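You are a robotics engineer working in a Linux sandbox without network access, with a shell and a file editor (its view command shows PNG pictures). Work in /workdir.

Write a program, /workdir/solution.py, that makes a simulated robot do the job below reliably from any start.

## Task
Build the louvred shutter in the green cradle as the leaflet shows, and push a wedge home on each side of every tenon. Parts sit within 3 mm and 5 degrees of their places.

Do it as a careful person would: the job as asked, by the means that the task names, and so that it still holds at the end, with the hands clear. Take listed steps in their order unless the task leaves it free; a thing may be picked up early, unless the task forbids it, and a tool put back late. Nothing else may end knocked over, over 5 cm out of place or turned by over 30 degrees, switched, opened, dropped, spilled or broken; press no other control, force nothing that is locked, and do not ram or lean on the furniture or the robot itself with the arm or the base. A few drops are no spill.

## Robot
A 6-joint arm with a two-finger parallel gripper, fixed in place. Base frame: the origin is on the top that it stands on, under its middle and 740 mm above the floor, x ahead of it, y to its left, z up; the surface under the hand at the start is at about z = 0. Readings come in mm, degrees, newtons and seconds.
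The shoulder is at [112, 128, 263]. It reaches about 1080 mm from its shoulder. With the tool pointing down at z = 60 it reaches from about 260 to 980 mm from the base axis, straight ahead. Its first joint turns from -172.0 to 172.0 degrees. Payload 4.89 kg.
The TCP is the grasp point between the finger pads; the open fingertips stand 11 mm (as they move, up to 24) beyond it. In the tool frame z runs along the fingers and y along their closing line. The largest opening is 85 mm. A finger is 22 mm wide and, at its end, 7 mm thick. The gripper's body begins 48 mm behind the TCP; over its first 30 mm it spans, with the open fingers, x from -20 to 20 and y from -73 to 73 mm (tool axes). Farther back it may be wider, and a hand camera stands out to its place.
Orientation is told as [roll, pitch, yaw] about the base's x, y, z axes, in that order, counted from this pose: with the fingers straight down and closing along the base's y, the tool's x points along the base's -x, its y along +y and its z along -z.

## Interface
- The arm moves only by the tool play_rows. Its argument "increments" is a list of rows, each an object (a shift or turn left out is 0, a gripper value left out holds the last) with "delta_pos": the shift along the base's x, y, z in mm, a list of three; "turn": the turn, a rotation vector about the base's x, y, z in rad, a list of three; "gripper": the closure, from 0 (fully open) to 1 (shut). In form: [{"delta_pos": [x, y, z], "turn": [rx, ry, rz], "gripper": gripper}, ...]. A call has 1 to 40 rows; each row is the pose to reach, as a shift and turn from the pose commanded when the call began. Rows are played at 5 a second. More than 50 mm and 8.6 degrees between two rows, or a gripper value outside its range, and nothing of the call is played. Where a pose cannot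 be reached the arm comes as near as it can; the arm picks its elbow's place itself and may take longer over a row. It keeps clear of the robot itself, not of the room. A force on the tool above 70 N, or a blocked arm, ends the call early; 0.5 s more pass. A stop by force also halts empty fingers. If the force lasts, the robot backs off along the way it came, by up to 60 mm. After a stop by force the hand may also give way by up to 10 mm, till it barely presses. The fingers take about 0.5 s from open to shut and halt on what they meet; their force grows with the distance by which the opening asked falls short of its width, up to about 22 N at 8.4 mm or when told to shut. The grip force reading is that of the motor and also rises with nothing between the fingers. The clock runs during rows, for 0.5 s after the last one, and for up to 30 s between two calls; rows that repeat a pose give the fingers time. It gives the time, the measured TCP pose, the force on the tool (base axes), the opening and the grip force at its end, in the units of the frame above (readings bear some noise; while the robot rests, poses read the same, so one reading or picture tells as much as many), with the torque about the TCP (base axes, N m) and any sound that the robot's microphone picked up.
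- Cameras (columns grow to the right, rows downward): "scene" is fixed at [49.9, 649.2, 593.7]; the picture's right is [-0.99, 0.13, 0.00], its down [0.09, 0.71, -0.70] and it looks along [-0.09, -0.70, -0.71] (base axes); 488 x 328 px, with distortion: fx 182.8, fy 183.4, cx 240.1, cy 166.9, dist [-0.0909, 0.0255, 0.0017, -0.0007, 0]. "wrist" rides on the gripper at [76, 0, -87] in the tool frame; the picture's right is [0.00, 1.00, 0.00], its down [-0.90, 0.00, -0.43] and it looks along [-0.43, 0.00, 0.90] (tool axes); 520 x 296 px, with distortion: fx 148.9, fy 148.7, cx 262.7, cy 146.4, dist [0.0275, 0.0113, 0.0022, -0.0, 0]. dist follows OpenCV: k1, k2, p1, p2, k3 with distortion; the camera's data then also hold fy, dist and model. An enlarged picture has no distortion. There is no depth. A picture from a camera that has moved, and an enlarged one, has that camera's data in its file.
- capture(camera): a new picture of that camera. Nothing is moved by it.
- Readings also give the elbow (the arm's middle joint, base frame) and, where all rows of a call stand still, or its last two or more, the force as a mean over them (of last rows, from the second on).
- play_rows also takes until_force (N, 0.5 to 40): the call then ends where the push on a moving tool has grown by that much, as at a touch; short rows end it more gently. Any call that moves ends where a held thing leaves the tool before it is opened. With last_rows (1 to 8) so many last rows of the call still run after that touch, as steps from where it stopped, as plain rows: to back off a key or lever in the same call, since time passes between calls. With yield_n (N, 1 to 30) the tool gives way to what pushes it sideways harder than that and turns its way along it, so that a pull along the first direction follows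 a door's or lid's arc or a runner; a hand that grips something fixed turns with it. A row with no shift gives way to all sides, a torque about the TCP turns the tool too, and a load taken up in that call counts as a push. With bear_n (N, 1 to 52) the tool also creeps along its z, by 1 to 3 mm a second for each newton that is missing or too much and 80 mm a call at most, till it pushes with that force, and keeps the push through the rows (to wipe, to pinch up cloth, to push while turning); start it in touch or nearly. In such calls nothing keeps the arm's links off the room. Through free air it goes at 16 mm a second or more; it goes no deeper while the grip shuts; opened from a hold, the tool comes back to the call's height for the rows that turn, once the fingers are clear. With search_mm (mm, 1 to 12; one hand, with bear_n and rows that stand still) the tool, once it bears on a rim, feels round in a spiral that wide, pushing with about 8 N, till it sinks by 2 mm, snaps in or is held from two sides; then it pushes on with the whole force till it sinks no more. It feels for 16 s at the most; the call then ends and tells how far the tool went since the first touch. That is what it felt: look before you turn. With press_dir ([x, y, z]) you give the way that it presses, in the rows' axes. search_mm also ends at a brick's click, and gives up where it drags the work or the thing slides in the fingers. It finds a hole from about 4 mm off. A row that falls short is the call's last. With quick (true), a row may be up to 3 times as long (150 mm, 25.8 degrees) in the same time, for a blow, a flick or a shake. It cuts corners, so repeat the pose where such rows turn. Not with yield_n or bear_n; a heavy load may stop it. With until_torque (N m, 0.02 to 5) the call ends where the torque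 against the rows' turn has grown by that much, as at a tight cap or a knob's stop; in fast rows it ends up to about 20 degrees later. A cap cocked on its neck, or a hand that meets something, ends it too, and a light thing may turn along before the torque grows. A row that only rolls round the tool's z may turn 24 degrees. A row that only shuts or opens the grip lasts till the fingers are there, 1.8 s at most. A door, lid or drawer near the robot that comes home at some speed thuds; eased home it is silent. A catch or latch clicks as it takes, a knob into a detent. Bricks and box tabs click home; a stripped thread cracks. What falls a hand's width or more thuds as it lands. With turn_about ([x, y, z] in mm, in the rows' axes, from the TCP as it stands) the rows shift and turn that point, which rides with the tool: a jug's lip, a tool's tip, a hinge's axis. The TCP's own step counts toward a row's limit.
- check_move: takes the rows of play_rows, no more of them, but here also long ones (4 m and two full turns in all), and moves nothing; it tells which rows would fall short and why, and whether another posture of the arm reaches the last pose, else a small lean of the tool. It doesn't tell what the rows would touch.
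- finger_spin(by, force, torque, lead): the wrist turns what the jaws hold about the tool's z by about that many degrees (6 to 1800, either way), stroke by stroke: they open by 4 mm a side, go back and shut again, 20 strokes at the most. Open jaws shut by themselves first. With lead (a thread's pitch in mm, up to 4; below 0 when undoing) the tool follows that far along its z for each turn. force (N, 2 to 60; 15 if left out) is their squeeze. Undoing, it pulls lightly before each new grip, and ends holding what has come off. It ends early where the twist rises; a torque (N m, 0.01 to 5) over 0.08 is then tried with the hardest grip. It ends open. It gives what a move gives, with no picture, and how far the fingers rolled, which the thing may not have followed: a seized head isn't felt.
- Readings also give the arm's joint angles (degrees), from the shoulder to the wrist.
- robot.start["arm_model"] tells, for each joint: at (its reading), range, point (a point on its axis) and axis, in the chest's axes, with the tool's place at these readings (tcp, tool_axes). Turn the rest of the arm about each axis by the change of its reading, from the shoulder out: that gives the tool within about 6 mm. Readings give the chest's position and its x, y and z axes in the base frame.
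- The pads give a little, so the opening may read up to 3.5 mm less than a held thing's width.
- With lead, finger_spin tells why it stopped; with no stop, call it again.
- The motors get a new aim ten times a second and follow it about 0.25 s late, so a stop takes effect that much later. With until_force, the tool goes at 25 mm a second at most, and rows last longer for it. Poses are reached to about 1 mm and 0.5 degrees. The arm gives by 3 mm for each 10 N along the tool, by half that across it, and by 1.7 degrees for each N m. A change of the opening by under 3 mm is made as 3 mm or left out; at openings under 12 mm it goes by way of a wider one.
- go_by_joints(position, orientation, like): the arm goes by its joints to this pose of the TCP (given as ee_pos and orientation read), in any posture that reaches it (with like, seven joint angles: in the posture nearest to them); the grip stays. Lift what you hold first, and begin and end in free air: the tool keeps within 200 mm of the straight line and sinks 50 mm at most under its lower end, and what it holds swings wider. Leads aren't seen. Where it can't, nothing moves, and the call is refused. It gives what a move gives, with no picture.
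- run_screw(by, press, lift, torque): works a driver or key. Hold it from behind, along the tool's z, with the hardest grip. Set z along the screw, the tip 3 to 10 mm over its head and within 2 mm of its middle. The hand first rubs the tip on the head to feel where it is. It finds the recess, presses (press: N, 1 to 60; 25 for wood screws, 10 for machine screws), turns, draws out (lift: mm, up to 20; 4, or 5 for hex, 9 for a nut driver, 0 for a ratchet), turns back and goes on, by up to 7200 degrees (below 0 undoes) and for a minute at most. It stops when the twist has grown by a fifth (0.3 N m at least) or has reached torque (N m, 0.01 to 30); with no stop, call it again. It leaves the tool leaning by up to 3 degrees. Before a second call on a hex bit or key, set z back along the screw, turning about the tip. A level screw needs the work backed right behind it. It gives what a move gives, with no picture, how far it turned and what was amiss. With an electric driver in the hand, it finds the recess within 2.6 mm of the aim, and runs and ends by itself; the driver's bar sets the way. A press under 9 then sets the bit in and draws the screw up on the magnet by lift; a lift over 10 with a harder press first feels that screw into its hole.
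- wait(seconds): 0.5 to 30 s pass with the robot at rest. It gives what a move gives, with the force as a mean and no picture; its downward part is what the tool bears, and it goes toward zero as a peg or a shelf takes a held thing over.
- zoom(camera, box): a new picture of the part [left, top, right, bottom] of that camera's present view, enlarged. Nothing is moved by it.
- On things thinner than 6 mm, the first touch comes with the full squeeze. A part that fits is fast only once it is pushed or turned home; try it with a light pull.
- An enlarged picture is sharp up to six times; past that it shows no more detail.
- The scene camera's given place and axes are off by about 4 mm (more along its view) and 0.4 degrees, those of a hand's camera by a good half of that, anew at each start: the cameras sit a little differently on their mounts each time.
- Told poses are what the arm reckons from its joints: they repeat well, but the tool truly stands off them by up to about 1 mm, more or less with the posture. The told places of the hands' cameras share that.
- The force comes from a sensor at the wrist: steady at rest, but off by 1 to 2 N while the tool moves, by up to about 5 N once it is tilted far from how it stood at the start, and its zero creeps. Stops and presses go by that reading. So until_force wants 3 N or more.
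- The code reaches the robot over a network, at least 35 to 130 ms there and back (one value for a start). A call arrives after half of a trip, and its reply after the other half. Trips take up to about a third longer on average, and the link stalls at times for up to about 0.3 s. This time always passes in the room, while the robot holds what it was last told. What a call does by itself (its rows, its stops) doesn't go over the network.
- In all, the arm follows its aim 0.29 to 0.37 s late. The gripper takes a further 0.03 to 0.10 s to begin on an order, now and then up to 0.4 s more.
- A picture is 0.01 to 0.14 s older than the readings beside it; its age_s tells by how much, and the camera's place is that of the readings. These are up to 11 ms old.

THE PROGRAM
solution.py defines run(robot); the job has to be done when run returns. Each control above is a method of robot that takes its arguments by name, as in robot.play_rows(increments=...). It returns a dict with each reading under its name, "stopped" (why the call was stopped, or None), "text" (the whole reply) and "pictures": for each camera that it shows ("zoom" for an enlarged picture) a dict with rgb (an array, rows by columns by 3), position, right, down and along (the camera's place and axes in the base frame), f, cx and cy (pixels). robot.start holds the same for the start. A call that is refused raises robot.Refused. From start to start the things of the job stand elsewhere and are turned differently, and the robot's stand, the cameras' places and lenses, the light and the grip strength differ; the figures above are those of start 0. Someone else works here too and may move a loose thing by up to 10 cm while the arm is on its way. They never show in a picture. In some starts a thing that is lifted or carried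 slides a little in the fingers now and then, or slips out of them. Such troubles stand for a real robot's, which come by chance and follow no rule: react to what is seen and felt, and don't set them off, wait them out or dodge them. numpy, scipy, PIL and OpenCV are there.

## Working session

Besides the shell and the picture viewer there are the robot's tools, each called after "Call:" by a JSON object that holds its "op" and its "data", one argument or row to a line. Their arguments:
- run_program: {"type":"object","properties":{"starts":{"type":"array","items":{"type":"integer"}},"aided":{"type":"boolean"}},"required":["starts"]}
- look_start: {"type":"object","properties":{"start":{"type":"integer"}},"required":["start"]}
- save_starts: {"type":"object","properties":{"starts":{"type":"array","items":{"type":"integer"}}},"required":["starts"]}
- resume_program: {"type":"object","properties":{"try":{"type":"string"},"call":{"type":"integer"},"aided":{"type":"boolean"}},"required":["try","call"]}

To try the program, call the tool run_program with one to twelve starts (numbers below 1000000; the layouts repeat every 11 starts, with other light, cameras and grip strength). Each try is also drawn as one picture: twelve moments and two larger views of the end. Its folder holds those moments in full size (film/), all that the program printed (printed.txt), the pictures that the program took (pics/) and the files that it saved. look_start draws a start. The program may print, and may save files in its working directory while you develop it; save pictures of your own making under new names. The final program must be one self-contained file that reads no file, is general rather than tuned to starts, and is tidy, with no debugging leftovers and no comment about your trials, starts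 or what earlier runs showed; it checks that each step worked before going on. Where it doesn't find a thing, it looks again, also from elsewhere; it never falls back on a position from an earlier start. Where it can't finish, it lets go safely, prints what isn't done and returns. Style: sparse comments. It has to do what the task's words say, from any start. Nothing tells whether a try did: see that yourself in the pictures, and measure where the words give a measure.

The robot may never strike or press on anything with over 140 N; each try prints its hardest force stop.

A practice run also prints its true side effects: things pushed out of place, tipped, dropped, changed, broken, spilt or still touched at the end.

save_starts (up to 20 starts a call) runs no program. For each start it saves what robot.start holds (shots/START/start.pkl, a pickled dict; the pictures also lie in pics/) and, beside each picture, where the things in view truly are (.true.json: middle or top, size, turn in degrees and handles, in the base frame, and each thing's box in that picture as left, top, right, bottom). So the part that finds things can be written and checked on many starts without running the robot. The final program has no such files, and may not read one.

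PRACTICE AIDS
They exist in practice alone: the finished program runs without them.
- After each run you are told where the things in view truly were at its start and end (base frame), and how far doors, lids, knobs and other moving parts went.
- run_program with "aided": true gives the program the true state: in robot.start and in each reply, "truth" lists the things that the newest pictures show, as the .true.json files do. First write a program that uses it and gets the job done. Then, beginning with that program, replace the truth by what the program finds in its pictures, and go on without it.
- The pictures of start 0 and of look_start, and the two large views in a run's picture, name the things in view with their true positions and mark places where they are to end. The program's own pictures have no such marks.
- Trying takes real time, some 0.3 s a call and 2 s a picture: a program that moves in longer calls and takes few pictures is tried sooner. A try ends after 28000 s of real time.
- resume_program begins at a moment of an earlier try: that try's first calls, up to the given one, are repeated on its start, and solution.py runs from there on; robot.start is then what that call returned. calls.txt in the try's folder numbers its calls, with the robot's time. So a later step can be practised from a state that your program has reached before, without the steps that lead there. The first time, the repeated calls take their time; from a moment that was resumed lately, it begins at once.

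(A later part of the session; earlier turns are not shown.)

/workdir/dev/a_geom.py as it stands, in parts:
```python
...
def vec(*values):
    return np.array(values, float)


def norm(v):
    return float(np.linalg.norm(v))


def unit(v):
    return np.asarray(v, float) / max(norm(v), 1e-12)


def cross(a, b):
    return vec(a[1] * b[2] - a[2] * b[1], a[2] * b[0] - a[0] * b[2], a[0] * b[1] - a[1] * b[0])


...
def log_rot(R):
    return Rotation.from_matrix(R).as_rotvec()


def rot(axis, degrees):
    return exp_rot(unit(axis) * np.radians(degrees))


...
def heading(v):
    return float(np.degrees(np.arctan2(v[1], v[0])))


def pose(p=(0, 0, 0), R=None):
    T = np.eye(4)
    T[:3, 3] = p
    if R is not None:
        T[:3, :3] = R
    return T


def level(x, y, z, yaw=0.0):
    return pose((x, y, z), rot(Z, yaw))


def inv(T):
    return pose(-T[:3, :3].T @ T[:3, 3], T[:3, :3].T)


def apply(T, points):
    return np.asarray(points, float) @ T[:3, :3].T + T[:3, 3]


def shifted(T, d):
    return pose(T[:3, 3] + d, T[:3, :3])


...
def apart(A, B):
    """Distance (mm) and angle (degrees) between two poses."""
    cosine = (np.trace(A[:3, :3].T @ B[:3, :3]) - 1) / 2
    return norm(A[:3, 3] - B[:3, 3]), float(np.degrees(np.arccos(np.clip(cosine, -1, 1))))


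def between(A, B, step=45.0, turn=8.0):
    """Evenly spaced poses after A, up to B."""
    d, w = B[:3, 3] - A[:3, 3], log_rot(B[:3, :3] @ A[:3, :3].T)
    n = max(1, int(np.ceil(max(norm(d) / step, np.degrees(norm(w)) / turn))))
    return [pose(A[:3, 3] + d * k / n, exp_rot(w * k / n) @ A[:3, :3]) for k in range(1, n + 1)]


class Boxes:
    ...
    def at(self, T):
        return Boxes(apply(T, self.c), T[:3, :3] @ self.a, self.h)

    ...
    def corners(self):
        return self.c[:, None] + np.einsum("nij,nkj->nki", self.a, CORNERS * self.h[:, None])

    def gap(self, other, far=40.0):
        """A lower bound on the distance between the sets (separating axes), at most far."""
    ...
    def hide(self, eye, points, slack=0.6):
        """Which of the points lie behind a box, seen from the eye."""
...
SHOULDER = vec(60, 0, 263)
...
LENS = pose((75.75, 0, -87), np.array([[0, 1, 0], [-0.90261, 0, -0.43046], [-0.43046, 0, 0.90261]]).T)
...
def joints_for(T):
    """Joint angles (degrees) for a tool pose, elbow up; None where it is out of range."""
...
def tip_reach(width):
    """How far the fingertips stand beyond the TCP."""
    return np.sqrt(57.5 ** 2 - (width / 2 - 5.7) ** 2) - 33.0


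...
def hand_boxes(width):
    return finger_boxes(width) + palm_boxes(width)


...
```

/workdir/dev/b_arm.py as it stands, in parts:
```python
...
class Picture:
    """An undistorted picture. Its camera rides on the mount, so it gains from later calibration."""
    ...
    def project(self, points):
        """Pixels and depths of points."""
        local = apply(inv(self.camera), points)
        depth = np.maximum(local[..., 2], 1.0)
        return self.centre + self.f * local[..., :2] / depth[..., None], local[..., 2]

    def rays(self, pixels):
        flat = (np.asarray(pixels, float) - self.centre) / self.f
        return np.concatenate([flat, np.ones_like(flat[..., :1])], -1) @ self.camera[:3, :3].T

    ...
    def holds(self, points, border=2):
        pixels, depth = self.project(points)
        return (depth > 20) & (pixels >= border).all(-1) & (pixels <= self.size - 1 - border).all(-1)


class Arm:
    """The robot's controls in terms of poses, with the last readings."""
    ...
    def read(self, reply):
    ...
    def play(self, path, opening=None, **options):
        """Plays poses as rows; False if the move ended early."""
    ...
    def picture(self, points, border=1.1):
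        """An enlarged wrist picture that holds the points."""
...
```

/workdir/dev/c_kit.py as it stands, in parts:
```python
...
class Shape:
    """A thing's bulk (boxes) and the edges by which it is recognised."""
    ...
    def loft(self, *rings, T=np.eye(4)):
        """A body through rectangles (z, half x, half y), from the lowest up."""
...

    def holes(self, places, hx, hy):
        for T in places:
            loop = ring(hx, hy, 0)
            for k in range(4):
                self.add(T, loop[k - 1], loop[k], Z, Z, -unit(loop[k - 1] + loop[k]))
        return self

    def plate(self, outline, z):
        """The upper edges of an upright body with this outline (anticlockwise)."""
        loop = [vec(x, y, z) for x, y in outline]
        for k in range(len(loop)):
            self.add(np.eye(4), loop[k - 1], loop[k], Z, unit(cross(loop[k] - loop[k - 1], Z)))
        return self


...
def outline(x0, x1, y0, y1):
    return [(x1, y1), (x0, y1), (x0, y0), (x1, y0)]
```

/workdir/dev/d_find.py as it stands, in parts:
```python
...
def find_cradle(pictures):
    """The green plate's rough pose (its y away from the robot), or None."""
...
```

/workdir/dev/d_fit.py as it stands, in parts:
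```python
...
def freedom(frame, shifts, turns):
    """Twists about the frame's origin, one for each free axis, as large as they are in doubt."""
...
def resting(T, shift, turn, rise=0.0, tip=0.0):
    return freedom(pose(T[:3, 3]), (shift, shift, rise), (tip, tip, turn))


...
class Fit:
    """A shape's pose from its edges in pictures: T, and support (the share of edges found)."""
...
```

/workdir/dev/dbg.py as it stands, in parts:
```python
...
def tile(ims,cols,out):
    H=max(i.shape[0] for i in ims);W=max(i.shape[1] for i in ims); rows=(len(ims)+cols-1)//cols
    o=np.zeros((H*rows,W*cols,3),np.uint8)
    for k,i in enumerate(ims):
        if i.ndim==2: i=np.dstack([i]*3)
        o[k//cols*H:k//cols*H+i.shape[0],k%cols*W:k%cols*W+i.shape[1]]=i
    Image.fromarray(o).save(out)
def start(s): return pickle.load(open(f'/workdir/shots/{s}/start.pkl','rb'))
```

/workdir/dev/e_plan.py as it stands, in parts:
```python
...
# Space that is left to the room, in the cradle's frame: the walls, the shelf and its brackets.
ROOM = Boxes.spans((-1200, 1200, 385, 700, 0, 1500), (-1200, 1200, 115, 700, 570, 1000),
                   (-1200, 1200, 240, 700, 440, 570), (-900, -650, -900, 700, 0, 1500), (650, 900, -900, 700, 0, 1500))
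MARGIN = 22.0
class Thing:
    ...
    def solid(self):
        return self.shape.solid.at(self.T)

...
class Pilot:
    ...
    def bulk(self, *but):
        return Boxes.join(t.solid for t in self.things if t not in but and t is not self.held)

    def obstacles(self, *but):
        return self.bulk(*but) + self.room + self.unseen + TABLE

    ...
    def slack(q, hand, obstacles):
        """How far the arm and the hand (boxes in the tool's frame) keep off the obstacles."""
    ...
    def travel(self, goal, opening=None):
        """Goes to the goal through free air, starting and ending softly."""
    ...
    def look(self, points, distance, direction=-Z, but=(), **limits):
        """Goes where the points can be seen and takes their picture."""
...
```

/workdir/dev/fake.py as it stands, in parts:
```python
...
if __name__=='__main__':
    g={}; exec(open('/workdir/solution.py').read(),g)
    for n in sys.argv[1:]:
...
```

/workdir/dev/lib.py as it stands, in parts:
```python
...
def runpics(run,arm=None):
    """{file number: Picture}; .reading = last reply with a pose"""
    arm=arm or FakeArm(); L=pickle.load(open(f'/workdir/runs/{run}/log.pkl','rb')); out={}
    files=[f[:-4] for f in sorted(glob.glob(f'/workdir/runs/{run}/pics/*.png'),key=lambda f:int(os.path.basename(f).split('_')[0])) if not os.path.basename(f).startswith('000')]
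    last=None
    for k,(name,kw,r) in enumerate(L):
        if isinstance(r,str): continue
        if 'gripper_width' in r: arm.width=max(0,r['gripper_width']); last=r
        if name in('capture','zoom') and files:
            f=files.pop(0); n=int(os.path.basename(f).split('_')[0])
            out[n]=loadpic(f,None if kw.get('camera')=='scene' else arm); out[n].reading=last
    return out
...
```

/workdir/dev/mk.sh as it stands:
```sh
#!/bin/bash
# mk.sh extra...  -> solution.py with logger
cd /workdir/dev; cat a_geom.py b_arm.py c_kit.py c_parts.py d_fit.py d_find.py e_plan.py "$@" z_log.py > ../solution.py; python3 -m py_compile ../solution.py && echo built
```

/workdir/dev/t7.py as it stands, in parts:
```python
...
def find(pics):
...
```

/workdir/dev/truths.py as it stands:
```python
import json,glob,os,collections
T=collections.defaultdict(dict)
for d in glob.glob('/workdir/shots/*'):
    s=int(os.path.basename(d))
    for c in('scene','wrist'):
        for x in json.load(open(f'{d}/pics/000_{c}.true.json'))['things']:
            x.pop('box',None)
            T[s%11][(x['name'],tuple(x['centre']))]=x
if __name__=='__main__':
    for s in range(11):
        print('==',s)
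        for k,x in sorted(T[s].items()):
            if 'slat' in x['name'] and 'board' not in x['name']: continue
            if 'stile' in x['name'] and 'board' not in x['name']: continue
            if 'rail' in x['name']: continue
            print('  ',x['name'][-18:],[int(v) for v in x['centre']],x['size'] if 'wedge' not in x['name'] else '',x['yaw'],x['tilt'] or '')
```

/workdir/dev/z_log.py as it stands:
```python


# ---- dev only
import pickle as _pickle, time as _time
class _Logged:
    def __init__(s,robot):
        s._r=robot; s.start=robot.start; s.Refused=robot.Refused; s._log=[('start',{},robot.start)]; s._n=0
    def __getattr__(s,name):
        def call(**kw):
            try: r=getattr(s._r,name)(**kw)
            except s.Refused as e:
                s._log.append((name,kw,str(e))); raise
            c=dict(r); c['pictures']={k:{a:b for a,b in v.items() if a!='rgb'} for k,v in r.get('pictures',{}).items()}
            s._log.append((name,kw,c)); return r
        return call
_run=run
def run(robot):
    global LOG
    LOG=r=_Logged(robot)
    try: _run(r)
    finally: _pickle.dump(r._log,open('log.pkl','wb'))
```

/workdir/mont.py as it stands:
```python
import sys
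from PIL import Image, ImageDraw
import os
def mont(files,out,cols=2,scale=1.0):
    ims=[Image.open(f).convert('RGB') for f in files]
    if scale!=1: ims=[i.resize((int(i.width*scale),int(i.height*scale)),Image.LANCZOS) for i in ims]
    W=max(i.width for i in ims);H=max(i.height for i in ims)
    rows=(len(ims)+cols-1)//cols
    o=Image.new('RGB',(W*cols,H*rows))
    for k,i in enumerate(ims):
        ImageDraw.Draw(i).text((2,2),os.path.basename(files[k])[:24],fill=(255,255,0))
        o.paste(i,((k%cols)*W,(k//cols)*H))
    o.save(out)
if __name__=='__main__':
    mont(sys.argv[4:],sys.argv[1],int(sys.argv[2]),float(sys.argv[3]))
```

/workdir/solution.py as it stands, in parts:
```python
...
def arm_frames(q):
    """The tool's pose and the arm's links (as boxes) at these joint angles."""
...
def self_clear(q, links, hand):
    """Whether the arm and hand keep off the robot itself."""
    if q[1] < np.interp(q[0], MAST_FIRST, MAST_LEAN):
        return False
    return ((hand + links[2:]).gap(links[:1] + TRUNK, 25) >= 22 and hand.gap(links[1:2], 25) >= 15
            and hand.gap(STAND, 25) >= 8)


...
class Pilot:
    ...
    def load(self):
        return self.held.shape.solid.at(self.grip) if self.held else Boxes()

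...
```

```bash
cd /workdir/dev && cat > c_parts.py <<'EOF'
def block(hx, hy, hz):
    return Shape((-hx, hx, -hy, hy, -hz, hz)).loft((-hz, hx, hy), (hz, hx, hy))


def cradle_shape():
    sides = list(itertools.product((-1, 1), repeat=2))
    shape = Shape((-173, 173, -75, 75, 0, PLATE), *[(s * 106, s * 171.5, t * 18, t * 33.3, PLATE, 31.3) for s, t in sides],
                  *[(s * 161.5, s * 171.5, -33, 33, PLATE, 31.3) for s in (-1, 1)])
    shape.plate(outline(-173, 173, -75, 75), PLATE)
    for s, (c, z) in itertools.product((-1, 1), ((0, 29.6), (1.8, 32))):
        half = [(172.5 - c, 34 - c), (105.3 + c, 34 - c), (105.3 + c, 17.6 + c), (160.8 + c, 17.6 + c)]
        shape.plate([(s * x, s * y) for x, y in half + [(x, -y) for x, y in half[::-1]]], z)
    return shape


def board_shape(racks, holes, hx, hy):
    shape = Shape((-125, 125, -165, 165, 0, BOARD), *[(x0, x1, -y, y, BOARD, RACK) for x0, x1, y in racks])
    for x0, x1, y in racks:
        shape.plate(outline(x0, x1, -y, y), RACK)
    return shape.plate(outline(-125, 125, -165, 165), BOARD).holes([level(x, y, RACK) for x, y in holes], hx, hy)


def leaflet_shape():
    shape = Shape(*[(-211, 211, 25 * k - 2, 195, 0, 44.5 * (k + 1)) for k in range(6)])
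    slope = pose((0, 0, 2), rot(X, 60.3))
    return shape.holes([slope @ pose((0, 151.5, 0))], 210.5, 151.5, dark=False)


PLATE, BOARD, RACK = 13.4, 8.0, 22.0
MORTISES = (-138.0, 0.0, 138.0)
SLOTS = (-105.0, -81.0, -57.0, -33.0, 33.0, 57.0, 81.0, 105.0)
SLAT_PLACES = [(x, y) for x in (-70.0, -2.0) for y in (-120.0, -40.0, 40.0, 120.0)]
RAIL_PLACES = [(80.0, y) for y in (-110.0, 0.0, 110.0)]
WEDGE_PLACES = [(71.0, y) for y in range(-125, 126, 50)]

CRADLE, LEAFLET = cradle_shape(), leaflet_shape()
SLAT_BOARD = board_shape([(-97, 25, 144.5), (53, 89, 144)], WEDGE_PLACES, 6.2, 3.5)
STILE_BOARD = board_shape([(52, 108, 140)], RAIL_PLACES, 10.2, 6.2)
LOWER = block(160, 17, 15).holes([level(x, 0, 15) for x in MORTISES], 10.15, 6.25)
LOWER.holes([level(x, 0, 15, 45) for x in SLOTS], 16.15, 3.7)
UPPER = block(160, 17, 15).holes([level(x, 0, 15) for x in MORTISES], 17.65, 6.3)
SLAT = Shape((-16, 16, -3.3, 3.3, -55.5, 55.5))
SLAT.loft((-55.5, 14.8, 2.1), (-54.3, 16, 3.3), (54.3, 16, 3.3), (55.5, 14.8, 2.1))
RAIL = Shape((-18, 18, -17, 17, -54.5, 38.5), (-10, 10, -6, 6, -66.5, 66.5))
RAIL.loft((-66.5, 10, 6), (-54.5, 10, 6)).loft((-54.5, 18, 17), (38.5, 18, 17)).loft((38.5, 10, 6), (66.5, 10, 6))
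WEDGE = Shape((-4, 4, -6, 6, 6, 17), (-3, 3, -6, 6, -6, 6), (-2.3, 2.3, -6, 6, -17, -6))
WEDGE.loft((-17, 2.15, 6), (17, 4.5, 6))


class Grasp:
    """A way to hold a part: the tool's pose in its frame, pinching at a point with the fingers leaning."""

    def __init__(self, closing, width, point, bite, lean, cost):
        along = rot(closing, lean) @ -Z
        self.width, self.point, self.lean, self.cost = width, vec(*point), lean, cost + abs(lean) / 2
        self.tool = pose(self.point - (tip_reach(width) - bite) * along, np.array([cross(closing, along), closing, along]).T)


def grasps(closing, width, points, bite, leans, cost=0.0):
    return [Grasp(s * closing, width, point, bite, lean, cost + 4 * k)
            for k, point in enumerate(points) for lean in leans for s in (1, -1)]


LEANS = (0, 12, -12, 25, -25, 38, -38, 45, -45, 52, -52)
LOWER.grasps = UPPER.grasps = grasps(Y, 34, [(0, 0, 3), (14, 0, 3), (-14, 0, 3)], 11, LEANS[:5])
SLAT.grasps = grasps(X, 32, [(0, 0, 44)], 9, LEANS)
RAIL.grasps = grasps(Y, 34, [(0, 0, 24)], 10, LEANS) + grasps(X, 36, [(0, 0, 24)], 10, LEANS, 5)
WEDGE.grasps = grasps(Y, 12, [(0, 0, 12)], 4, LEANS) + grasps(X, 8.5, [(0, 0, 12)], 4, LEANS, 20)


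EOF
python3 - <<'EOF'
s=open('c_kit.py').read()
s=s.replace("def holes(self, places, hx, hy):","def holes(self, places, hx, hy, dark=True):")
s=s.replace("-unit(loop[k - 1] + loop[k]))","-unit(loop[k - 1] + loop[k]) * dark)")
open('c_kit.py','w').write(s)
EOF
cat > e7.py <<'EOF'
np.set_printoptions(precision=2,suppress=True,linewidth=200)
import pickle,os
OUT=open('notes.txt','w')
def say(*a): print(*a,file=OUT,flush=True)
def fm(T): return f"{T[:3,3]} {np.degrees(log_rot(T[:3,:3]))}"
def rectpts(T,x0,x1,y0,y1,z=0): return apply(T,[(x,y,z) for x in (x0,(x0+x1)/2,x1) for y in (y0,(y0+y1)/2,y1)])
class Job(Pilot):
    def st(s,tag):
        a=s.arm; say('   ',tag,'t',a.time,'p',a.T[:3,3],'aim-p',a.aim[:3,3]-a.T[:3,3],'F',a.force,'Tq',a.torque,'w',a.width,a.squeeze,a.stopped)
    def choose(s,part,seat,gap=16):
        best=None; ob=s.obstacles(part)
        for g in sorted(part.shape.grasps,key=lambda g:g.cost):
            for flip in (0,180):
                S=seat@level(0,0,0,flip)
                if best and g.cost>best[0]: break
                gs=[s.slack(joints_for(shifted(T@g.tool,Z*h)),hand_boxes(g.width+w),ob) for T,w in((part.T,gap),(S,8)) for h in (0,40)]
                if min(gs)<1.0: continue
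                eye=(S@g.tool@LENS)[:3,3]; low=apply(S,part.shape.solid.corners().reshape(-1,3)); low=low[low[:,2]<low[:,2].min()+1]+Z*12
                c=g.cost+20*s.bulk(part).hide(eye+Z*12,low).mean()+abs(joints_for(S@g.tool)[5]-joints_for(part.T@g.tool)[5])/40
                if best is None or c<best[0]: best=(c,g,S)
        say('grasp',part.name,best and (round(best[0],1),best[1].lean,best[1].width)); return best[1:]
    def line(s,T,step,**k): return s.arm.play(between(s.arm.aim,T,step,4),**k)
    def pick(s,part,g,gap=16,rise=50):
        a=s.arm; T=part.T@g.tool
        s.travel(shifted(T,-T[:3,2]*(rise+g.width*0)),g.width+gap)
        pic=a.picture(part.solid.corners()); f=Fit(part.shape,part.T,[pic],resting(part.T,2,3,0.5,0.7),s.bulk(part))
        say('pre',part.name,'moved',fm(inv(part.T)@f.T),round(f.support,2),f.count); part.T=f.T; T=part.T@g.tool
        a.play([shifted(T,-T[:3,2]*35)]+between(shifted(T,-T[:3,2]*35),T,8)); s.st('down')
        a.play([T]*4,0); s.st('shut')
        s.held,s.grip=part,inv(a.T)@part.T; s.g=g
        s.line(shifted(a.aim,Z*20),5); s.st('lift')
        s.line(shifted(a.aim,Z*30),15)
    def refit(s,fix,seat,extra=()):
        a=s.arm; part=s.held; part.T=a.T@s.grip
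        pts=np.vstack([part.solid.corners().reshape(-1,3),*extra]); loc=apply(inv(a.T),pts); pts=pts[loc[:,0]>-25]
        if part.shape in (LOWER,UPPER): pts=np.vstack([pts,apply(part.T,[(0,20,15),(0,-20,15)])])
        pic=a.picture(pts); T0=pic.tool@s.grip
        F=pose(apply(T0,s.g.point),pic.tool[:3,:3])
        f=Fit(part.shape,T0,[pic],freedom(F,(1.5,.7,1),(.5,1.5,1)),s.bulk())
        say('  held',fm(inv(F)@f.T@inv(T0)@F),round(f.support,2),f.count,f.doubt)
        s.grip=inv(pic.tool)@f.T; part.T=f.T
        h=Fit(fix.shape,fix.T,[pic],resting(fix.T,1,0.2),s.bulk(fix)+part.solid)
        say('  fix',fm(inv(fix.T)@h.T),round(h.support,2),h.count,h.doubt)
        return h.T@inv(fix.T)@seat
    def servo(s,P,tip):
        a=s.arm; goal=P@inv(s.grip)
        s.line(goal,10)
        for k in range(3):
            err=apply(P,tip)-apply(a.T@s.grip,tip); say('  servo',err,apart(a.T,goal)[1].__round__(2))
            if norm(err[:2])<0.3: break
            a.play([shifted(a.aim,err*(1,1,0))])
    def insert(s,fix,seat,entry,high,push,extra=()):
        a=s.arm; part=s.held; tip=vec(0,0,part.shape.solid.corners()[...,2].min())
        s.travel(shifted(seat,Z*high)@inv(s.grip)); s.st('hover')
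        seat=s.refit(fix,seat,extra)
        if part.shape is not RAIL:
            s.line(shifted(seat,Z*(entry+4))@inv(s.grip),20); seat=s.refit(fix,seat,extra)
        else:
            s.servo(shifted(seat,Z*high),tip); s.line(shifted(a.aim,-Z*(high-entry-4)),5,until_force=4); s.st('past')
        s.servo(shifted(seat,Z*(entry+4)),tip)
        for k in range(int(entry/3)+6):
            ok=s.line(shifted(a.aim,-Z*3),1.5); P=inv(seat)@a.T@s.grip
            say('   step',apply(P,tip)-tip,'F',a.force,'Tq',a.torque,a.width,a.stopped,a.sound)
            if abs(a.force[2])>push: break
        s.refit(fix,seat,extra)
        part.T=seat
    def release(s,up=60):
        a=s.arm; a.aim=a.aim
        a.play([a.T]*1); a.play([a.aim]*3,s.g.width+10); s.st('open'); s.held=None
        s.line(shifted(a.aim,Z*up),15)
def tp(x): return level(*x['centre'],x['yaw'])
def run(robot):
    a=Arm(robot); p=Job(a)
    C=find_cradle([Picture(robot.start['pictures']['scene']),Picture(robot.start['pictures']['wrist'],a)])
    cr=Thing('cradle',CRADLE,C); p.room=ROOM.at(C); p.things=[cr,Thing('leaflet',LEAFLET,C@level(0,180,0))]
    t=robot.start['truth']
    for x in t:
        sh={'lower stile':LOWER,'upper stile':UPPER,'tenoned rail':RAIL,'oak slat':SLAT,'small walnut wedge':WEDGE}.get(x['name'])
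        if sh: p.things.append(Thing(x['name'],sh,tp(x)))
    h=heading(C[:3,0]); plate=rectpts(C,-180,180,-80,80,12)
    pics=[p.look(plate,280,but=p.things,yaws=[h+y]) for y in (90,0,270)]
    f=Fit(CRADLE,C,pics,resting(C,5,1.5),calibrate=True); cr.T=C=f.T; say('cradle',fm(C),f.support,fm(a.mount))
    of=lambda sh:[x for x in p.things if x.shape is sh]
    low=of(LOWER)[0]; g,S=p.choose(low,C@level(0,0,PLATE+15)); p.pick(low,g); p.insert(cr,S,19,50,12,[rectpts(C,-175,175,-40,40,30)]); p.release(90)
    pic=p.look(low.solid.corners(),200,but=[low]); f=Fit(LOWER,low.T,[pic],resting(low.T,1,.3,1)); say('low',fm(inv(C)@f.T),f.support); low.T=f.T if (f.T[:3,0]@C[:3,0])>0 else f.T@level(0,0,0,180)
    for x,sl in zip(SLOTS,of(SLAT)):
        g,S=p.choose(sl,low.T@level(x,0,15-9+55.5,45)); p.pick(sl,g); p.insert(low,S,9,125,8,[rectpts(low.T,x-30,x+30,-20,20,15)]); p.release()
    for x,r in zip(MORTISES,of(RAIL)):
        g,S=p.choose(r,low.T@level(x,0,15+54.5)); p.pick(r,g); p.insert(low,S,12,125,12,[rectpts(low.T,x-30,x+30,-20,20,15)]); p.release(80)
    box=rectpts(low.T,-165,165,-20,20,115)
    p.look(box,230,but=p.things); p.look(np.vstack([box,box-Z*120]),260,-Z+C[:3,1]*1.2,but=p.things)
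    for x in (-70,70): p.look(rectpts(low.T,x-80,x+80,-20,20,115),150,but=p.things)
    up=of(UPPER)[0]; g,S=p.choose(up,low.T@level(0,0,123)); p.pick(up,g)
    pickle.dump(([(x.name,x.T) for x in p.things],a.mount,a.bias,a.aim,p.grip,S),open('state.pkl','wb'))
    p.travel(shifted(S,Z*60)@inv(p.grip)); p.refit(low,S)
EOF
python3 - <<'EOF'
s=open('z_log.py').read()
s=s.replace("_run=run","""_read=Arm.read
def _rd(s,r):
    _read(s,r); s.time=r.get('time_s'); t=r.get('text',''); i=t.lower().find('sound'); s.sound=t[i:i+60] if i>=0 else ''
Arm.read=_rd
_run=run""")
open('z_log.py','w').write(s)
EOF
./mk.sh e7.py; python3 -c "
from truths import T
for l in (5,6,10):
  print(l,[(x['name'][-5:],x['centre'],x['yaw'],x['tilt']) for x in T[l].values() if 'slat' not in x['name']])"
```

```text
built
5 [('stile', [66.0, 350.0, 23.0], 48.0, 0), ('stile', [-14.0, 439.0, 23.0], -155.0, 6), (' rail', [61.0, 207.0, 76.0], -42.0, 0), (' rail', [134.0, 289.0, 76.0], -42.0, 0), (' rail', [208.0, 371.0, 76.0], -42.0, 0), ('wedge', [327.0, -193.0, 17.0], 58.0, 0), ('wedge', [289.0, -248.0, 17.0], -113.0, 0), ('wedge', [634.0, -72.0, 25.0], 82.0, 0), ('wedge', [671.0, -136.0, 25.0], -156.0, 0), ('wedge', [660.0, -166.0, 25.0], 139.0, 0)]
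6 [('stile', [827.0, 387.0, 23.0], -41.0, 0), ('stile', [876.0, 442.0, 23.0], -41.0, 0), (' rail', [684.0, 390.0, 76.0], -131.0, 0), (' rail', [766.0, 318.0, 76.0], -131.0, 0), (' rail', [848.0, 245.0, 76.0], -131.0, 0), ('wedge', [247.0, 118.0, 17.0], 12.0, 0), ('wedge', [263.0, -87.0, 11.0], -42.0, 86), ('wedge', [293.0, -152.0, 25.0], -44.0, 0), ('wedge', [436.0, -268.0, 25.0], -50.0, 0)]
10 [('stile', [823.0, 377.0, 23.0], -42.0, 0), ('stile', [872.0, 432.0, 23.0], -42.0, 0), (' rail', [679.0, 382.0, 76.0], -132.0, 0), (' rail', [761.0, 308.0, 76.0], -132.0, 0), (' rail', [843.0, 235.0, 76.0], -132.0, 0), ('wedge', [291.0, -93.0, 25.0], -66.0, 0), ('wedge', [301.0, 119.0, 17.0], 25.0, 0), ('wedge', [282.0, -211.0, 17.0], 164.0, 0), ('wedge', [579.0, -160.0, 3.0], 135.0, 86), ('wedge', [360.0, -166.0, 25.0], 120.0, 0), ('wedge', [359.0, -264.0, 25.0], 81.0, 0)]
```

Call:
{"op": "run_program", "data": {
  "starts": [10],
  "aided": true
}}

```text
start 10: the program crashed; ended at 66 s after 43 calls; force stops 0; side effects: lv slat0 is still touched; picture: runs/015_start10/film.png
truly, at the start (base frame, mm): lower stile middle [823.0, 377.0, 23.0], turned -42.0 degrees; upper stile middle [872.0, 432.0, 23.0], turned -42.0 degrees; tenoned rail middle [679.0, 382.0, 76.0], turned -132.0 degrees; tenoned rail middle [761.0, 308.0, 76.0], turned -132.0 degrees; tenoned rail middle [843.0, 235.0, 76.0], turned -132.0 degrees; oak slat middle [336.0, 25.0, 64.0], turned -135.0 degrees; oak slat middle [288.0, -23.0, 64.0], turned -135.0 degrees; oak slat middle [392.0, -32.0, 64.0], turned -135.0 degrees; oak slat middle [344.0, -80.0, 64.0], turned -135.0 degrees; oak slat middle [449.0, -88.0, 64.0], turned -135.0 degrees; oak slat middle [401.0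, -136.0, 64.0], turned -135.0 degrees; oak slat middle [506.0, -145.0, 64.0], turned -135.0 degrees; oak slat middle [457.0, -193.0, 64.0], turned -135.0 degrees; small walnut wedge middle [579.0, -160.0, 3.0], turned 135.0 degrees; small walnut wedge middle [360.0, -166.0, 25.0], turned 120.0 degrees; small walnut wedge middle [359.0, -264.0, 25.0], turned 81.0 degrees
truly, at the end (base frame, mm): lower stile middle [608.0, 113.0, 29.0], turned -135.0 degrees; upper stile middle [872.0, 432.0, 23.0], turned -42.0 degrees; tenoned rail middle [679.0, 382.0, 76.0], turned -132.0 degrees; tenoned rail middle [761.0, 308.0, 76.0], turned -132.0 degrees; tenoned rail middle [843.0, 235.0, 76.0], turned -132.0 degrees; oak slat middle [336.0, 25.0, 114.0], turned -135.0 degrees; oak slat middle [288.0, -23.0, 64.0], turned -135.0 degrees; oak slat middle [392.0, -32.0, 64.0], turned -135.0 degrees; oak slat middle [344.0, -80.0, 64.0], turned -135.0 degrees; oak slat middle [449.0, -88.0, 64.0], turned -135.0 degrees; oak slat middle [401.0, -136.0, 64.0], turned -135.0 degrees; oak slat middle [506.0, -145.0, 64.0], turned -135.0 degrees; oak slat middle [458.0, -193.0, 64.0], turned -135.0 degrees; small walnut wedge middle [291.0, -93.0, 25.0], turned -66.0 degrees; small walnut wedge middle [301.0, 119.0, 17.0], turned 25.0 degrees; small walnut wedge middle [282.0, -211.0, 17.0], turned 164.0 degrees
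Traceback (most recent call last):
  File "solution.py", line 969, in run
    try: _run(r)
         ~~~~^^^
  File "solution.py", line 937, in run
    g,S=p.choose(sl,low.T@level(x,0,15-9+55.5,45)); p.pick(sl,g); p.insert(low,S,9,125,8,[rectpts(low.T,x-30,x+30,-20,20,15)]); p.release()
                                                                  ~~~~~~~~^^^^^^^^^^^^^^^^^^^^^^^^^^^^^^^^^^^^^^^^^^^^^^^^^^^^
  File "solution.py", line 904, in insert
    s.travel(shifted(seat,Z*high)@inv(s.grip)); s.st('hover')
    ~~~~~~~~^^^^^^^^^^^^^^^^^^^^^^^^^^^^^^^^^^
  File "solution.py", line 799, in travel
    raise Trouble("no free way")
<run_path>.Trouble: no free way
```

```bash
cd /workdir/runs; d=$(ls | tail -1); echo $d; wc $d/notes.txt; head -75 $d/notes.txt | cut -c1-190
```

```text
015_start10
  33  517 2766 015_start10/notes.txt
cradle [608.48 113.4    0.  ] [  -0.     -0.   -134.99] 0.7509631199136374 [ 2.13  2.1  -1.49] [-0.03 -0.05  0.33]
grasp lower stile (np.float64(1.8), 0, 34)
pre lower stile moved [-0.43 -0.19 -0.14] [ 0.03 -0.21  0.01] 0.87 128
    down t 21.1 p [822.43 377.44  38.37] aim-p [ 0.07 -0.26 -0.13] F [0.3 0.  0.6] Tq [-0.01  0.04  0.01] w 50.0 0.0 None
    shut t 22.8 p [822.43 377.44  38.37] aim-p [ 0.07 -0.26 -0.13] F [0.3 0.7 0.6] Tq [-0.1   0.04  0.01] w 34.0 40.1 None
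    lift t 24.3 p [822.23 377.04  58.07] aim-p [0.27 0.14 0.17] F [-0.1  0.2 -2.1] Tq [-0.07 -0.02 -0.02] w 34.0 39.5 None
    hover t 30.0 p [608.33 113.64  93.77] aim-p [ 0.41 -0.18  0.14] F [ 0.4  0.  -1. ] Tq [-0.05  0.05  0.01] w 34.0 39.6 None
  held [-0.61  0.22 -0.31] [ 0.02  0.01 -0.11] 0.86 111 [0.04 0.19 0.25 0.92 0.17 0.09]
  fix [ 0.52 -0.14  0.  ] [ 0.    0.   -0.22] 0.79 62 [0.23 0.27 0.58]
  held [ 0.02 -0.02 -0.08] [ 0.01 -0.08  0.03] 0.87 111 [0.04 0.19 0.25 0.92 0.17 0.08]
  fix [ 0.25 -0.26  0.  ] [ 0.    0.   -0.04] 0.78 56 [0.15 0.16 0.53]
  servo [-0.82 -0.43 -0.35] 0.3
  servo [ 0.58 -0.33  0.15] 0.3
  servo [ 0.38  0.87 -0.35] 0.3
   step [-0.6   0.14 20.05] F [ 0.2  0.2 -1.5] Tq [-0.08  0.01 -0.02] 34.0 None 
   step [-0.67  0.06 17.15] F [ 0.   0.2 -1.9] Tq [-0.05  0.    0.01] 34.0 None 
   step [-0.39  0.06 14.15] F [-0.3  0.1 -1.5] Tq [-0.02 -0.02  0.04] 34.0 None 
   step [-0.53  0.06 11.05] F [ 0.   0.1 -1.2] Tq [ 0.   -0.01  0.02] 34.0 None 
   step [-0.32 -0.    8.25] F [ 0.   0.7 -1.5] Tq [-0.11  0.03  0.02] 34.0 None 
   step [-0.32 -0.15  5.25] F [-0.2  0.3 -1.4] Tq [-0.06 -0.02  0.02] 34.0 None 
   step [-0.39 -0.36  2.35] F [-0.2  0.3 -1.5] Tq [-0.08 -0.04  0.03] 34.0 None 
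   step [-0.35 -0.06  0.95] F [-0.5 -0.1  3.3] Tq [-0.09  0.2   0.04] 34.0 None 
   step [-0.33  0.01  0.95] F [-2.5 -0.2 10.5] Tq [-0.16  0.28 -0.05] 34.0 None 
   step [-0.39  0.01  0.85] F [-6.2  0.3 18.8] Tq [-0.21  0.17 -0.05] 34.0 None 
  held [ 0.02 -0.01 -0.19] [0.   0.28 0.02] 0.87 111 [0.04 0.19 0.25 0.92 0.17 0.08]
  fix [ 0.31 -0.1   0.  ] [ 0.    0.   -0.06] 0.84 38 [0.15 0.14 0.53]
    open t 49.0 p [607.73 112.84  44.57] aim-p [ 0.1  0.  -0.2] F [-0.2  0.   0.3] Tq [-0.05 -0.02  0.02] w 44.4 0.2 None
low [ 0.77 -0.34 29.22] [ 0.    0.   -0.15] 0.8648851932861074
grasp oak slat (np.float64(6.3), 12, 32)
pre oak slat moved [0.22 1.08 0.17] [ 0.27 -0.05 -0.14] 0.67 156
    down t 61.5 p [338.33  22.14 122.67] aim-p [ 0.26  0.02 -0.23] F [0.8 0.1 0. ] Tq [-0.06  0.1   0.02] w 48.4 0.0 None
    shut t 63.2 p [338.03  22.04 122.57] aim-p [ 0.56  0.12 -0.13] F [ 1.   0.1 -0.1] Tq [-0.06  0.12  0.02] w 32.0 39.8 None
    lift t 64.9 p [338.53  22.04 142.37] aim-p [0.06 0.12 0.07] F [ 0.9  0.1 -0.9] Tq [-0.03  0.1   0.  ] w 32.0 39.6 None
```

```bash
cd /workdir/dev && cat > replay.py <<'EOF'
# offline replay of a logged run: R=replay(run); raises End when the log is used up
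import sys,os,pickle,glob,traceback,numpy as np
from PIL import Image
class End(BaseException): pass
class Replay:
    class Refused(Exception): pass
    def __init__(s,run,upto=None):
        s.L=pickle.load(open(f'/workdir/runs/{run}/log.pkl','rb')); s.start=s.L[0][2]; s.k=0; s.upto=upto; s.off=0
        s.files=sorted([f for f in glob.glob(f'/workdir/runs/{run}/pics/*.png') if not os.path.basename(f).startswith('000')],key=lambda f:int(os.path.basename(f).split('_')[0]))
    def __getattr__(s,name):
        def call(**kw):
            s.k+=1
            if s.k>=len(s.L) or (s.upto and s.k>s.upto): raise End(f'end at {s.k} asking {name}')
            n,k,r=s.L[s.k]
            if n!=name: raise End(f'diverged at {s.k}: {name} for {n}')
            if isinstance(r,str): raise s.Refused(r)
            for c in r.get('pictures',{}):
                s.file=s.files.pop(0); r['pictures'][c]['rgb']=np.array(Image.open(s.file).convert('RGB'))
            return r
        return call
def replay(run,upto=None,src='/workdir/solution.py',hook=None):
    os.makedirs('/tmp/rp',exist_ok=True); os.chdir('/tmp/rp')
    g={}; exec(compile(open(src).read(),src,'exec'),g); r=Replay(run,upto); g['REPLAY']=r
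    if hook: hook(g)
    frames={}
    try: g['_run'](r)
    except BaseException as e:
        print('stopped:',type(e).__name__,e); tb=e.__traceback__
        while tb: frames[tb.tb_frame.f_code.co_name]=tb.tb_frame.f_locals; tb=tb.tb_next
        if not isinstance(e,End): traceback.print_exc(limit=-3)
    os.chdir('/workdir/dev')
    return g,frames
EOF
cat > t13.py <<'EOF'
from replay import *
g,F=replay('015_start10'); globals().update(g)
p=F['travel']['self']; goal=F['travel']['goal']; hand=hand_boxes(32)+p.load(); ob=p.obstacles()
for T in (p.arm.aim,goal): q=joints_for(T); print(fm(T),q,p.slack(q,hand,ob), q is not None and self_clear(q,arm_frames(q)[1],hand.at(T)))
print(p.arm.aim, p.arm.q)
EOF
python3 t13.py 2>&1 | tail -12
```

```text
    s.travel(shifted(seat,Z*high)@inv(s.grip)); s.st('hover')
    ~~~~~~~~^^^^^^^^^^^^^^^^^^^^^^^^^^^^^^^^^^
  File "/workdir/solution.py", line 799, in travel
    raise Trouble("no free way")
Trouble: no free way
stopped: Trouble no free way
[338.59  22.16 172.44] [ -64.88 -156.07   -6.6 ] [-27.59 -16.95 144.82 116.65  86.53  17.21] 22.0 True
[684.85 186.67 274.1 ] [   0.03 -167.96   -0.13] [ 4.4  29.75 75.08 92.84 89.    4.27] -14.285675479131669 True
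[[ -0.69   0.71  -0.14 338.59]
 [  0.69   0.71   0.14  22.16]
 [  0.2   -0.    -0.98 172.44]
 [  0.     0.     0.     1.  ]] [-27.6 -16.9 144.7 116.5  86.5  17. ]
```

```bash
cd /workdir/dev && cat >> t13.py <<'EOF'
T,links=arm_frames(q)
for i in range(len(ob.c)):
    a,b=hand.at(T).gap(ob[i:i+1]),links[1:].gap(ob[i:i+1])
    if min(a,b)<30: print(i,ob.c[i],ob.h[i],a,b)
print([(t.name,fm(t.T)) for t in p.things[:4]])
EOF
python3 t13.py 2>&1 | tail -4; cd ..; python3 mont.py pics/m.png 3 1.0 runs/013_start7/pics/00[1-9]*.png runs/013_start0/pics/00[1-9]*.png; ls runs/013_start7/pics runs/013_start0/pics | grep png | tr '\n' ' '
```

```text
 [  0.2   -0.    -0.98 172.44]
 [  0.     0.     0.     1.  ]] [-27.6 -16.9 144.7 116.5  86.5  17. ]
38 [ 898.15 -178.15  785.  ] [1200.   292.5  215. ] 40.0 -6.285675479131669
[('cradle', '[608.48 113.4    0.  ] [  -0.     -0.   -134.99]'), ('leaflet', '[737.28 -17.28   0.  ] [  -0.   -0. -135.]'), ('lower stile', '[607.7  113.1   29.22] [  -0.     -0.   -135.14]'), ('upper stile', '[872. 432.  23.] [  0.   0. -42.]')]
000_scene.png 000_wrist.png 004_wrist.png 006_wrist.png 009_wrist.png 011_wrist.png 000_scene.png 000_wrist.png 004_wrist.png 006_wrist.png 009_wrist.png 011_wrist.png 
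```

View /workdir/pics/m.png

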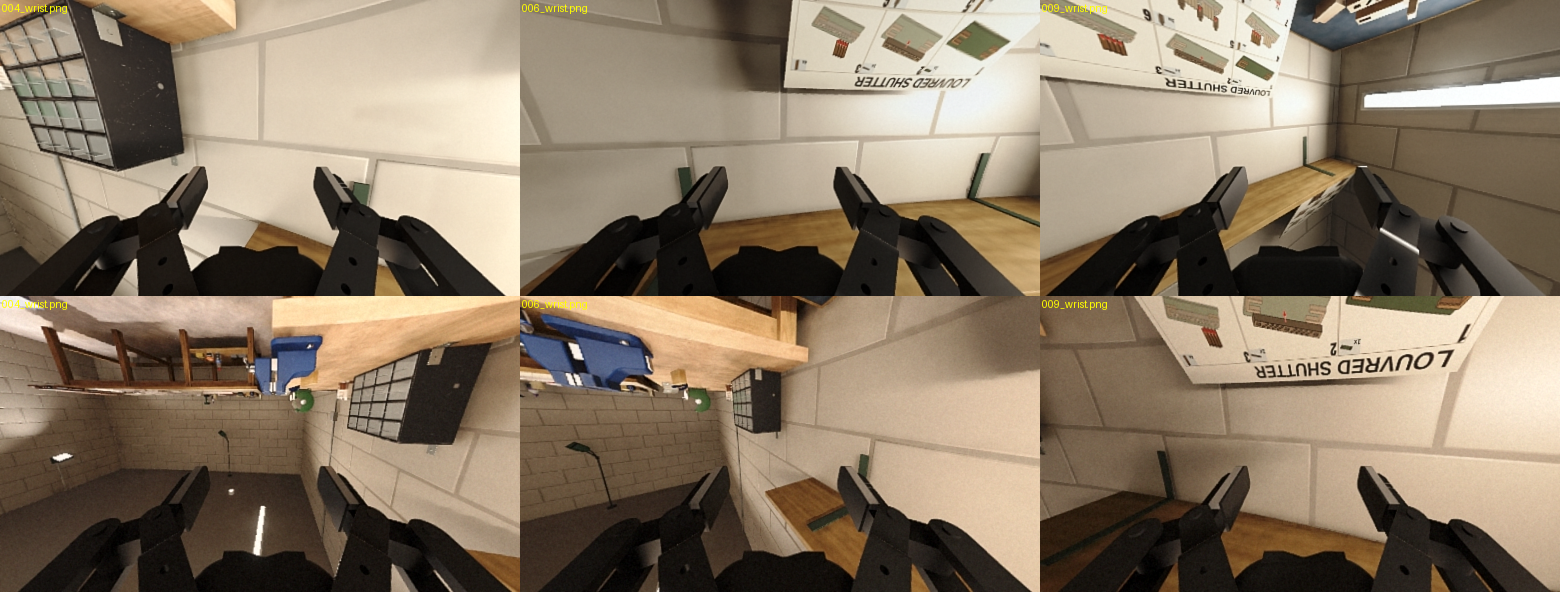

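```bash
cd /workdir/dev && cat > t14.py <<'EOF'
from lib import *
np.set_printoptions(precision=0,suppress=True)
C7=level(609,114,0,-135); C0=level(304,187,0,-45)
P7=runpics('013_start7'); P0=runpics('013_start0')
def hit(p,C,uv,axis,val):
    e=apply(inv(C),p.eye); d=p.rays(np.array(uv,float))@C[:3,:3]; return e+d*((val-e[axis])/d[:,axis])[:,None]
ims=[]
for p,C in((P7[9],C7),(P7[6],C7),(P0[6],C0),(P0[9],C0)):
    im=cv2.resize(p.rgb,None,fx=1.5,fy=1.5)
    def ln(a,b,col):
        pts=apply(C,np.linspace(a,b,200)); ok=p.holds(pts)
        for uv in (p.project(pts)[0][ok]+.5)*1.5: cv2.circle(im,tuple(uv.astype(int)),0,col,-1)
    ln((-700,395,600),(700,395,600),(255,0,0)); ln((-700,395,0),(700,395,0),(255,0,0)); ln((-700,145,600),(700,145,600),(0,255,0)); ln((-700,195,600),(700,195,600),(0,255,255))
    ims.append(im)
tile(ims,2,'../pics/m.png')
EOF
python3 t14.py
```

```text
(no output)
```

View /workdir/pics/m.png

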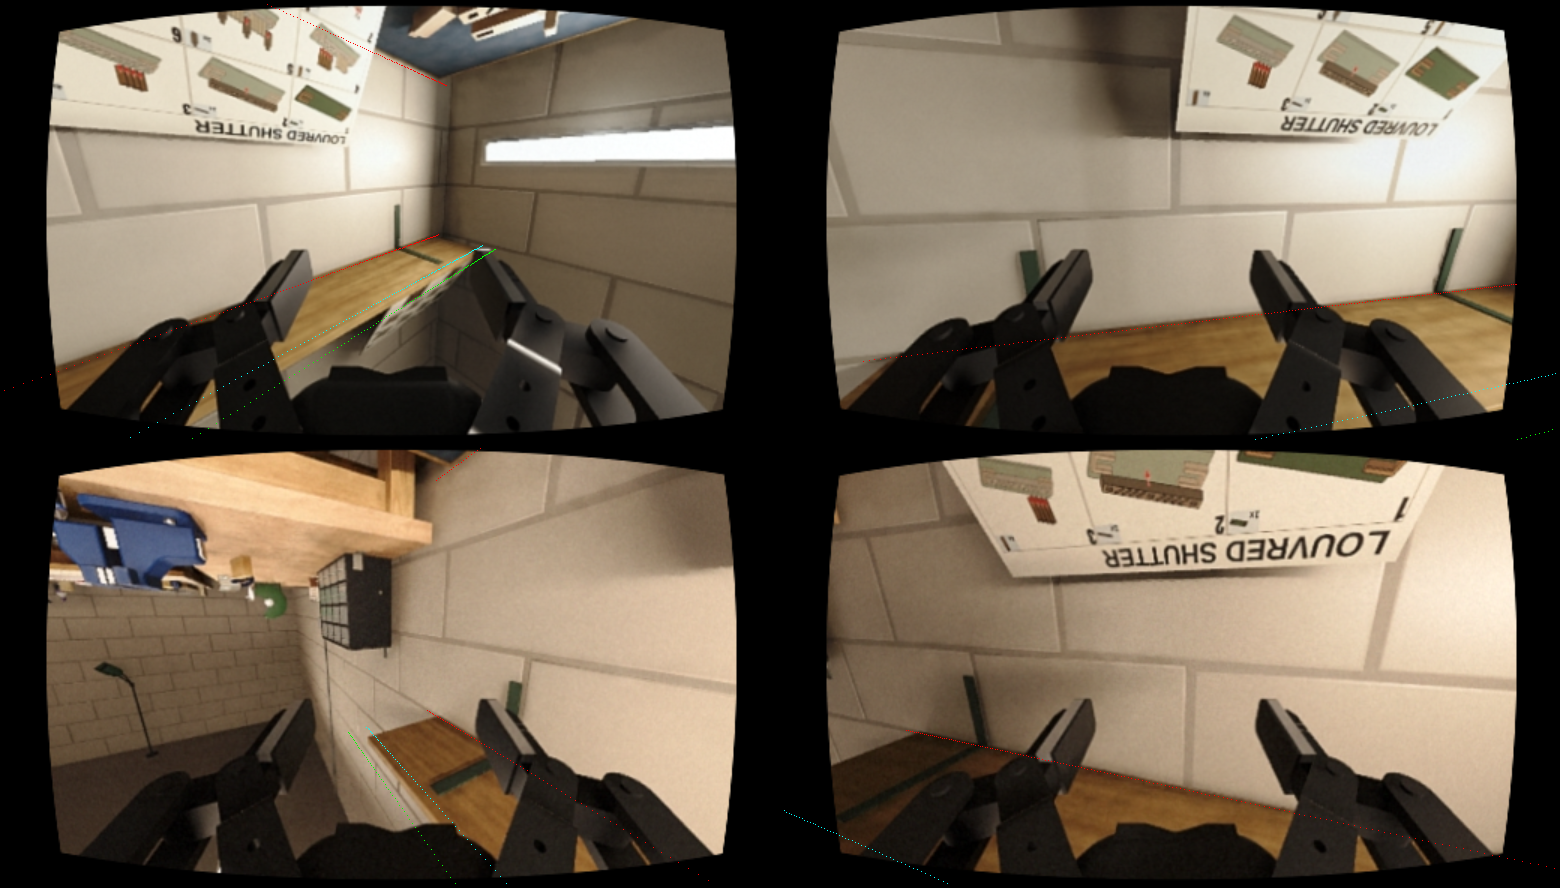

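```bash
cd /workdir/dev && cat > t13.py <<'EOF'
from replay import *
g,F=replay('015_start10'); globals().update(g)
p=F['travel']['self']; part=p.held; low=F['run']['low']; part.T=level(336,25,63.5,-135); p.held=None
ob=p.obstacles(part); seat=low.T@level(-105,0,15-9+55.5,45)
for gr in SLAT.grasps[:6]:
  for flip in (0,180):
    S=seat@level(0,0,0,flip)
    print(gr.lean,flip,[round(p.slack(joints_for(shifted(T@gr.tool,Z*h)),hand_boxes(gr.width+w),ob),1) for T,w in((part.T,16),(S,8)) for h in (0,40)],joints_for(part.T@gr.tool),joints_for(S@gr.tool))
EOF
python3 t13.py 2>&1 | tail -12
```

```text
0 0 [-inf, 21.1, -inf, -inf] [ -23.74  -12.58  155.72  143.14   90.   -158.74] None
0 180 [-inf, 21.1, 22.0, 22.0] [ -23.74  -12.58  155.72  143.14   90.   -158.74] [  4.84  31.41  95.31 126.71  90.     4.98]
0 0 [-inf, 21.1, 22.0, 22.0] [-23.74 -12.58 155.72 143.14  90.    21.26] [  4.84  31.41  95.31 126.71  90.     4.98]
0 180 [-inf, 21.1, -inf, -inf] [-23.74 -12.58 155.72 143.14  90.    21.26] None
12 0 [-inf, -inf, -inf, -inf] None None
12 180 [-inf, -inf, 22.0, 22.0] None [  4.45  36.4   84.04 108.48  89.04   4.5 ]
12 0 [4.6, 20.4, 22.0, 22.0] [-27.59  -8.1  149.26 129.69  86.43  17.06] [  4.45  36.4   84.04 108.48  89.04   4.5 ]
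12 180 [4.6, 20.4, -inf, -inf] [-27.59  -8.1  149.26 129.69  86.43  17.06] None
-12 0 [4.6, 20.4, -inf, -inf] [ -27.59   -8.1   149.26  129.69   86.43 -162.94] None
-12 180 [4.6, 20.4, 22.0, 22.0] [ -27.59   -8.1   149.26  129.69   86.43 -162.94] [  5.3   28.52 105.29 145.76  91.13   5.32]
-12 0 [-inf, -inf, 22.0, 22.0] None [  5.3   28.52 105.29 145.76  91.13   5.32]
-12 180 [-inf, -inf, -inf, -inf] None None
```

```bash
cd /workdir/dev && python3 - <<'EOF'
s=open('e_plan.py').read()
s=s.replace("""(-1200, 1200, 115, 700, 570, 1000),
                   (-1200, 1200, 240, 700, 440, 570)""","""(-1200, 1200, 165, 700, 585, 1200),
                   (-1200, 1200, 355, 700, 450, 585)""")
open('e_plan.py','w').write(s)
s=open('c_parts.py').read()
s=s.replace("13.4, 8.0","14.0, 8.0")
open('c_parts.py','w').write(s)
s=open('e7.py').read()
a=s.index("    def servo"); b=s.index("        for k in range(int(entry/3)+6)")
s=s[:a]+'''    def servo(s,P,tip):
        a=s.arm; goal=P@inv(s.grip); side=unit(cross(Z,goal[:3,3]-SHOULDER))
        for k in range(3):
            a.play([shifted(goal,side*2.0*(-1)**k+Z*3)]*2+[goal])
            err=apply(P,tip)-apply(a.T@s.grip,tip); say('  servo',err,round(apart(a.T,goal)[1],2))
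            if norm(err[:2])<0.45: break
    def insert(s,fix,seat,entry,high,push,extra=()):
        a=s.arm; part=s.held; tip=vec(0,0,part.shape.solid.corners()[...,2].min())
        off=Z*high
        if part.shape is SLAT: off=Z*45+seat[:3,1]*20*np.sign(seat[:3,1]@fix.T[:3,0])
        s.travel(shifted(seat,off)@inv(s.grip)); s.st('hover')
        seat=s.refit(fix,seat,extra)
        if part.shape is not RAIL:
            s.line(shifted(seat,Z*(entry+6))@inv(s.grip),12); seat=s.refit(fix,seat,extra)
        else:
            s.servo(shifted(seat,Z*(high-4)),tip); s.line(shifted(a.aim,-Z*(high-entry-10)),5,until_force=4); s.st('past')
        s.servo(shifted(seat,Z*(entry+3)),tip)
'''+s[b:]
s=s.replace("g,S=p.choose(up,low.T@level(0,0,123)); p.pick(up,g)\n","g,S=p.choose(up,low.T@level(0,0,123)); p.pick(up,g)\n")
open('e7.py','w').write(s)
EOF
./mk.sh e7.py
```

```text
built
```

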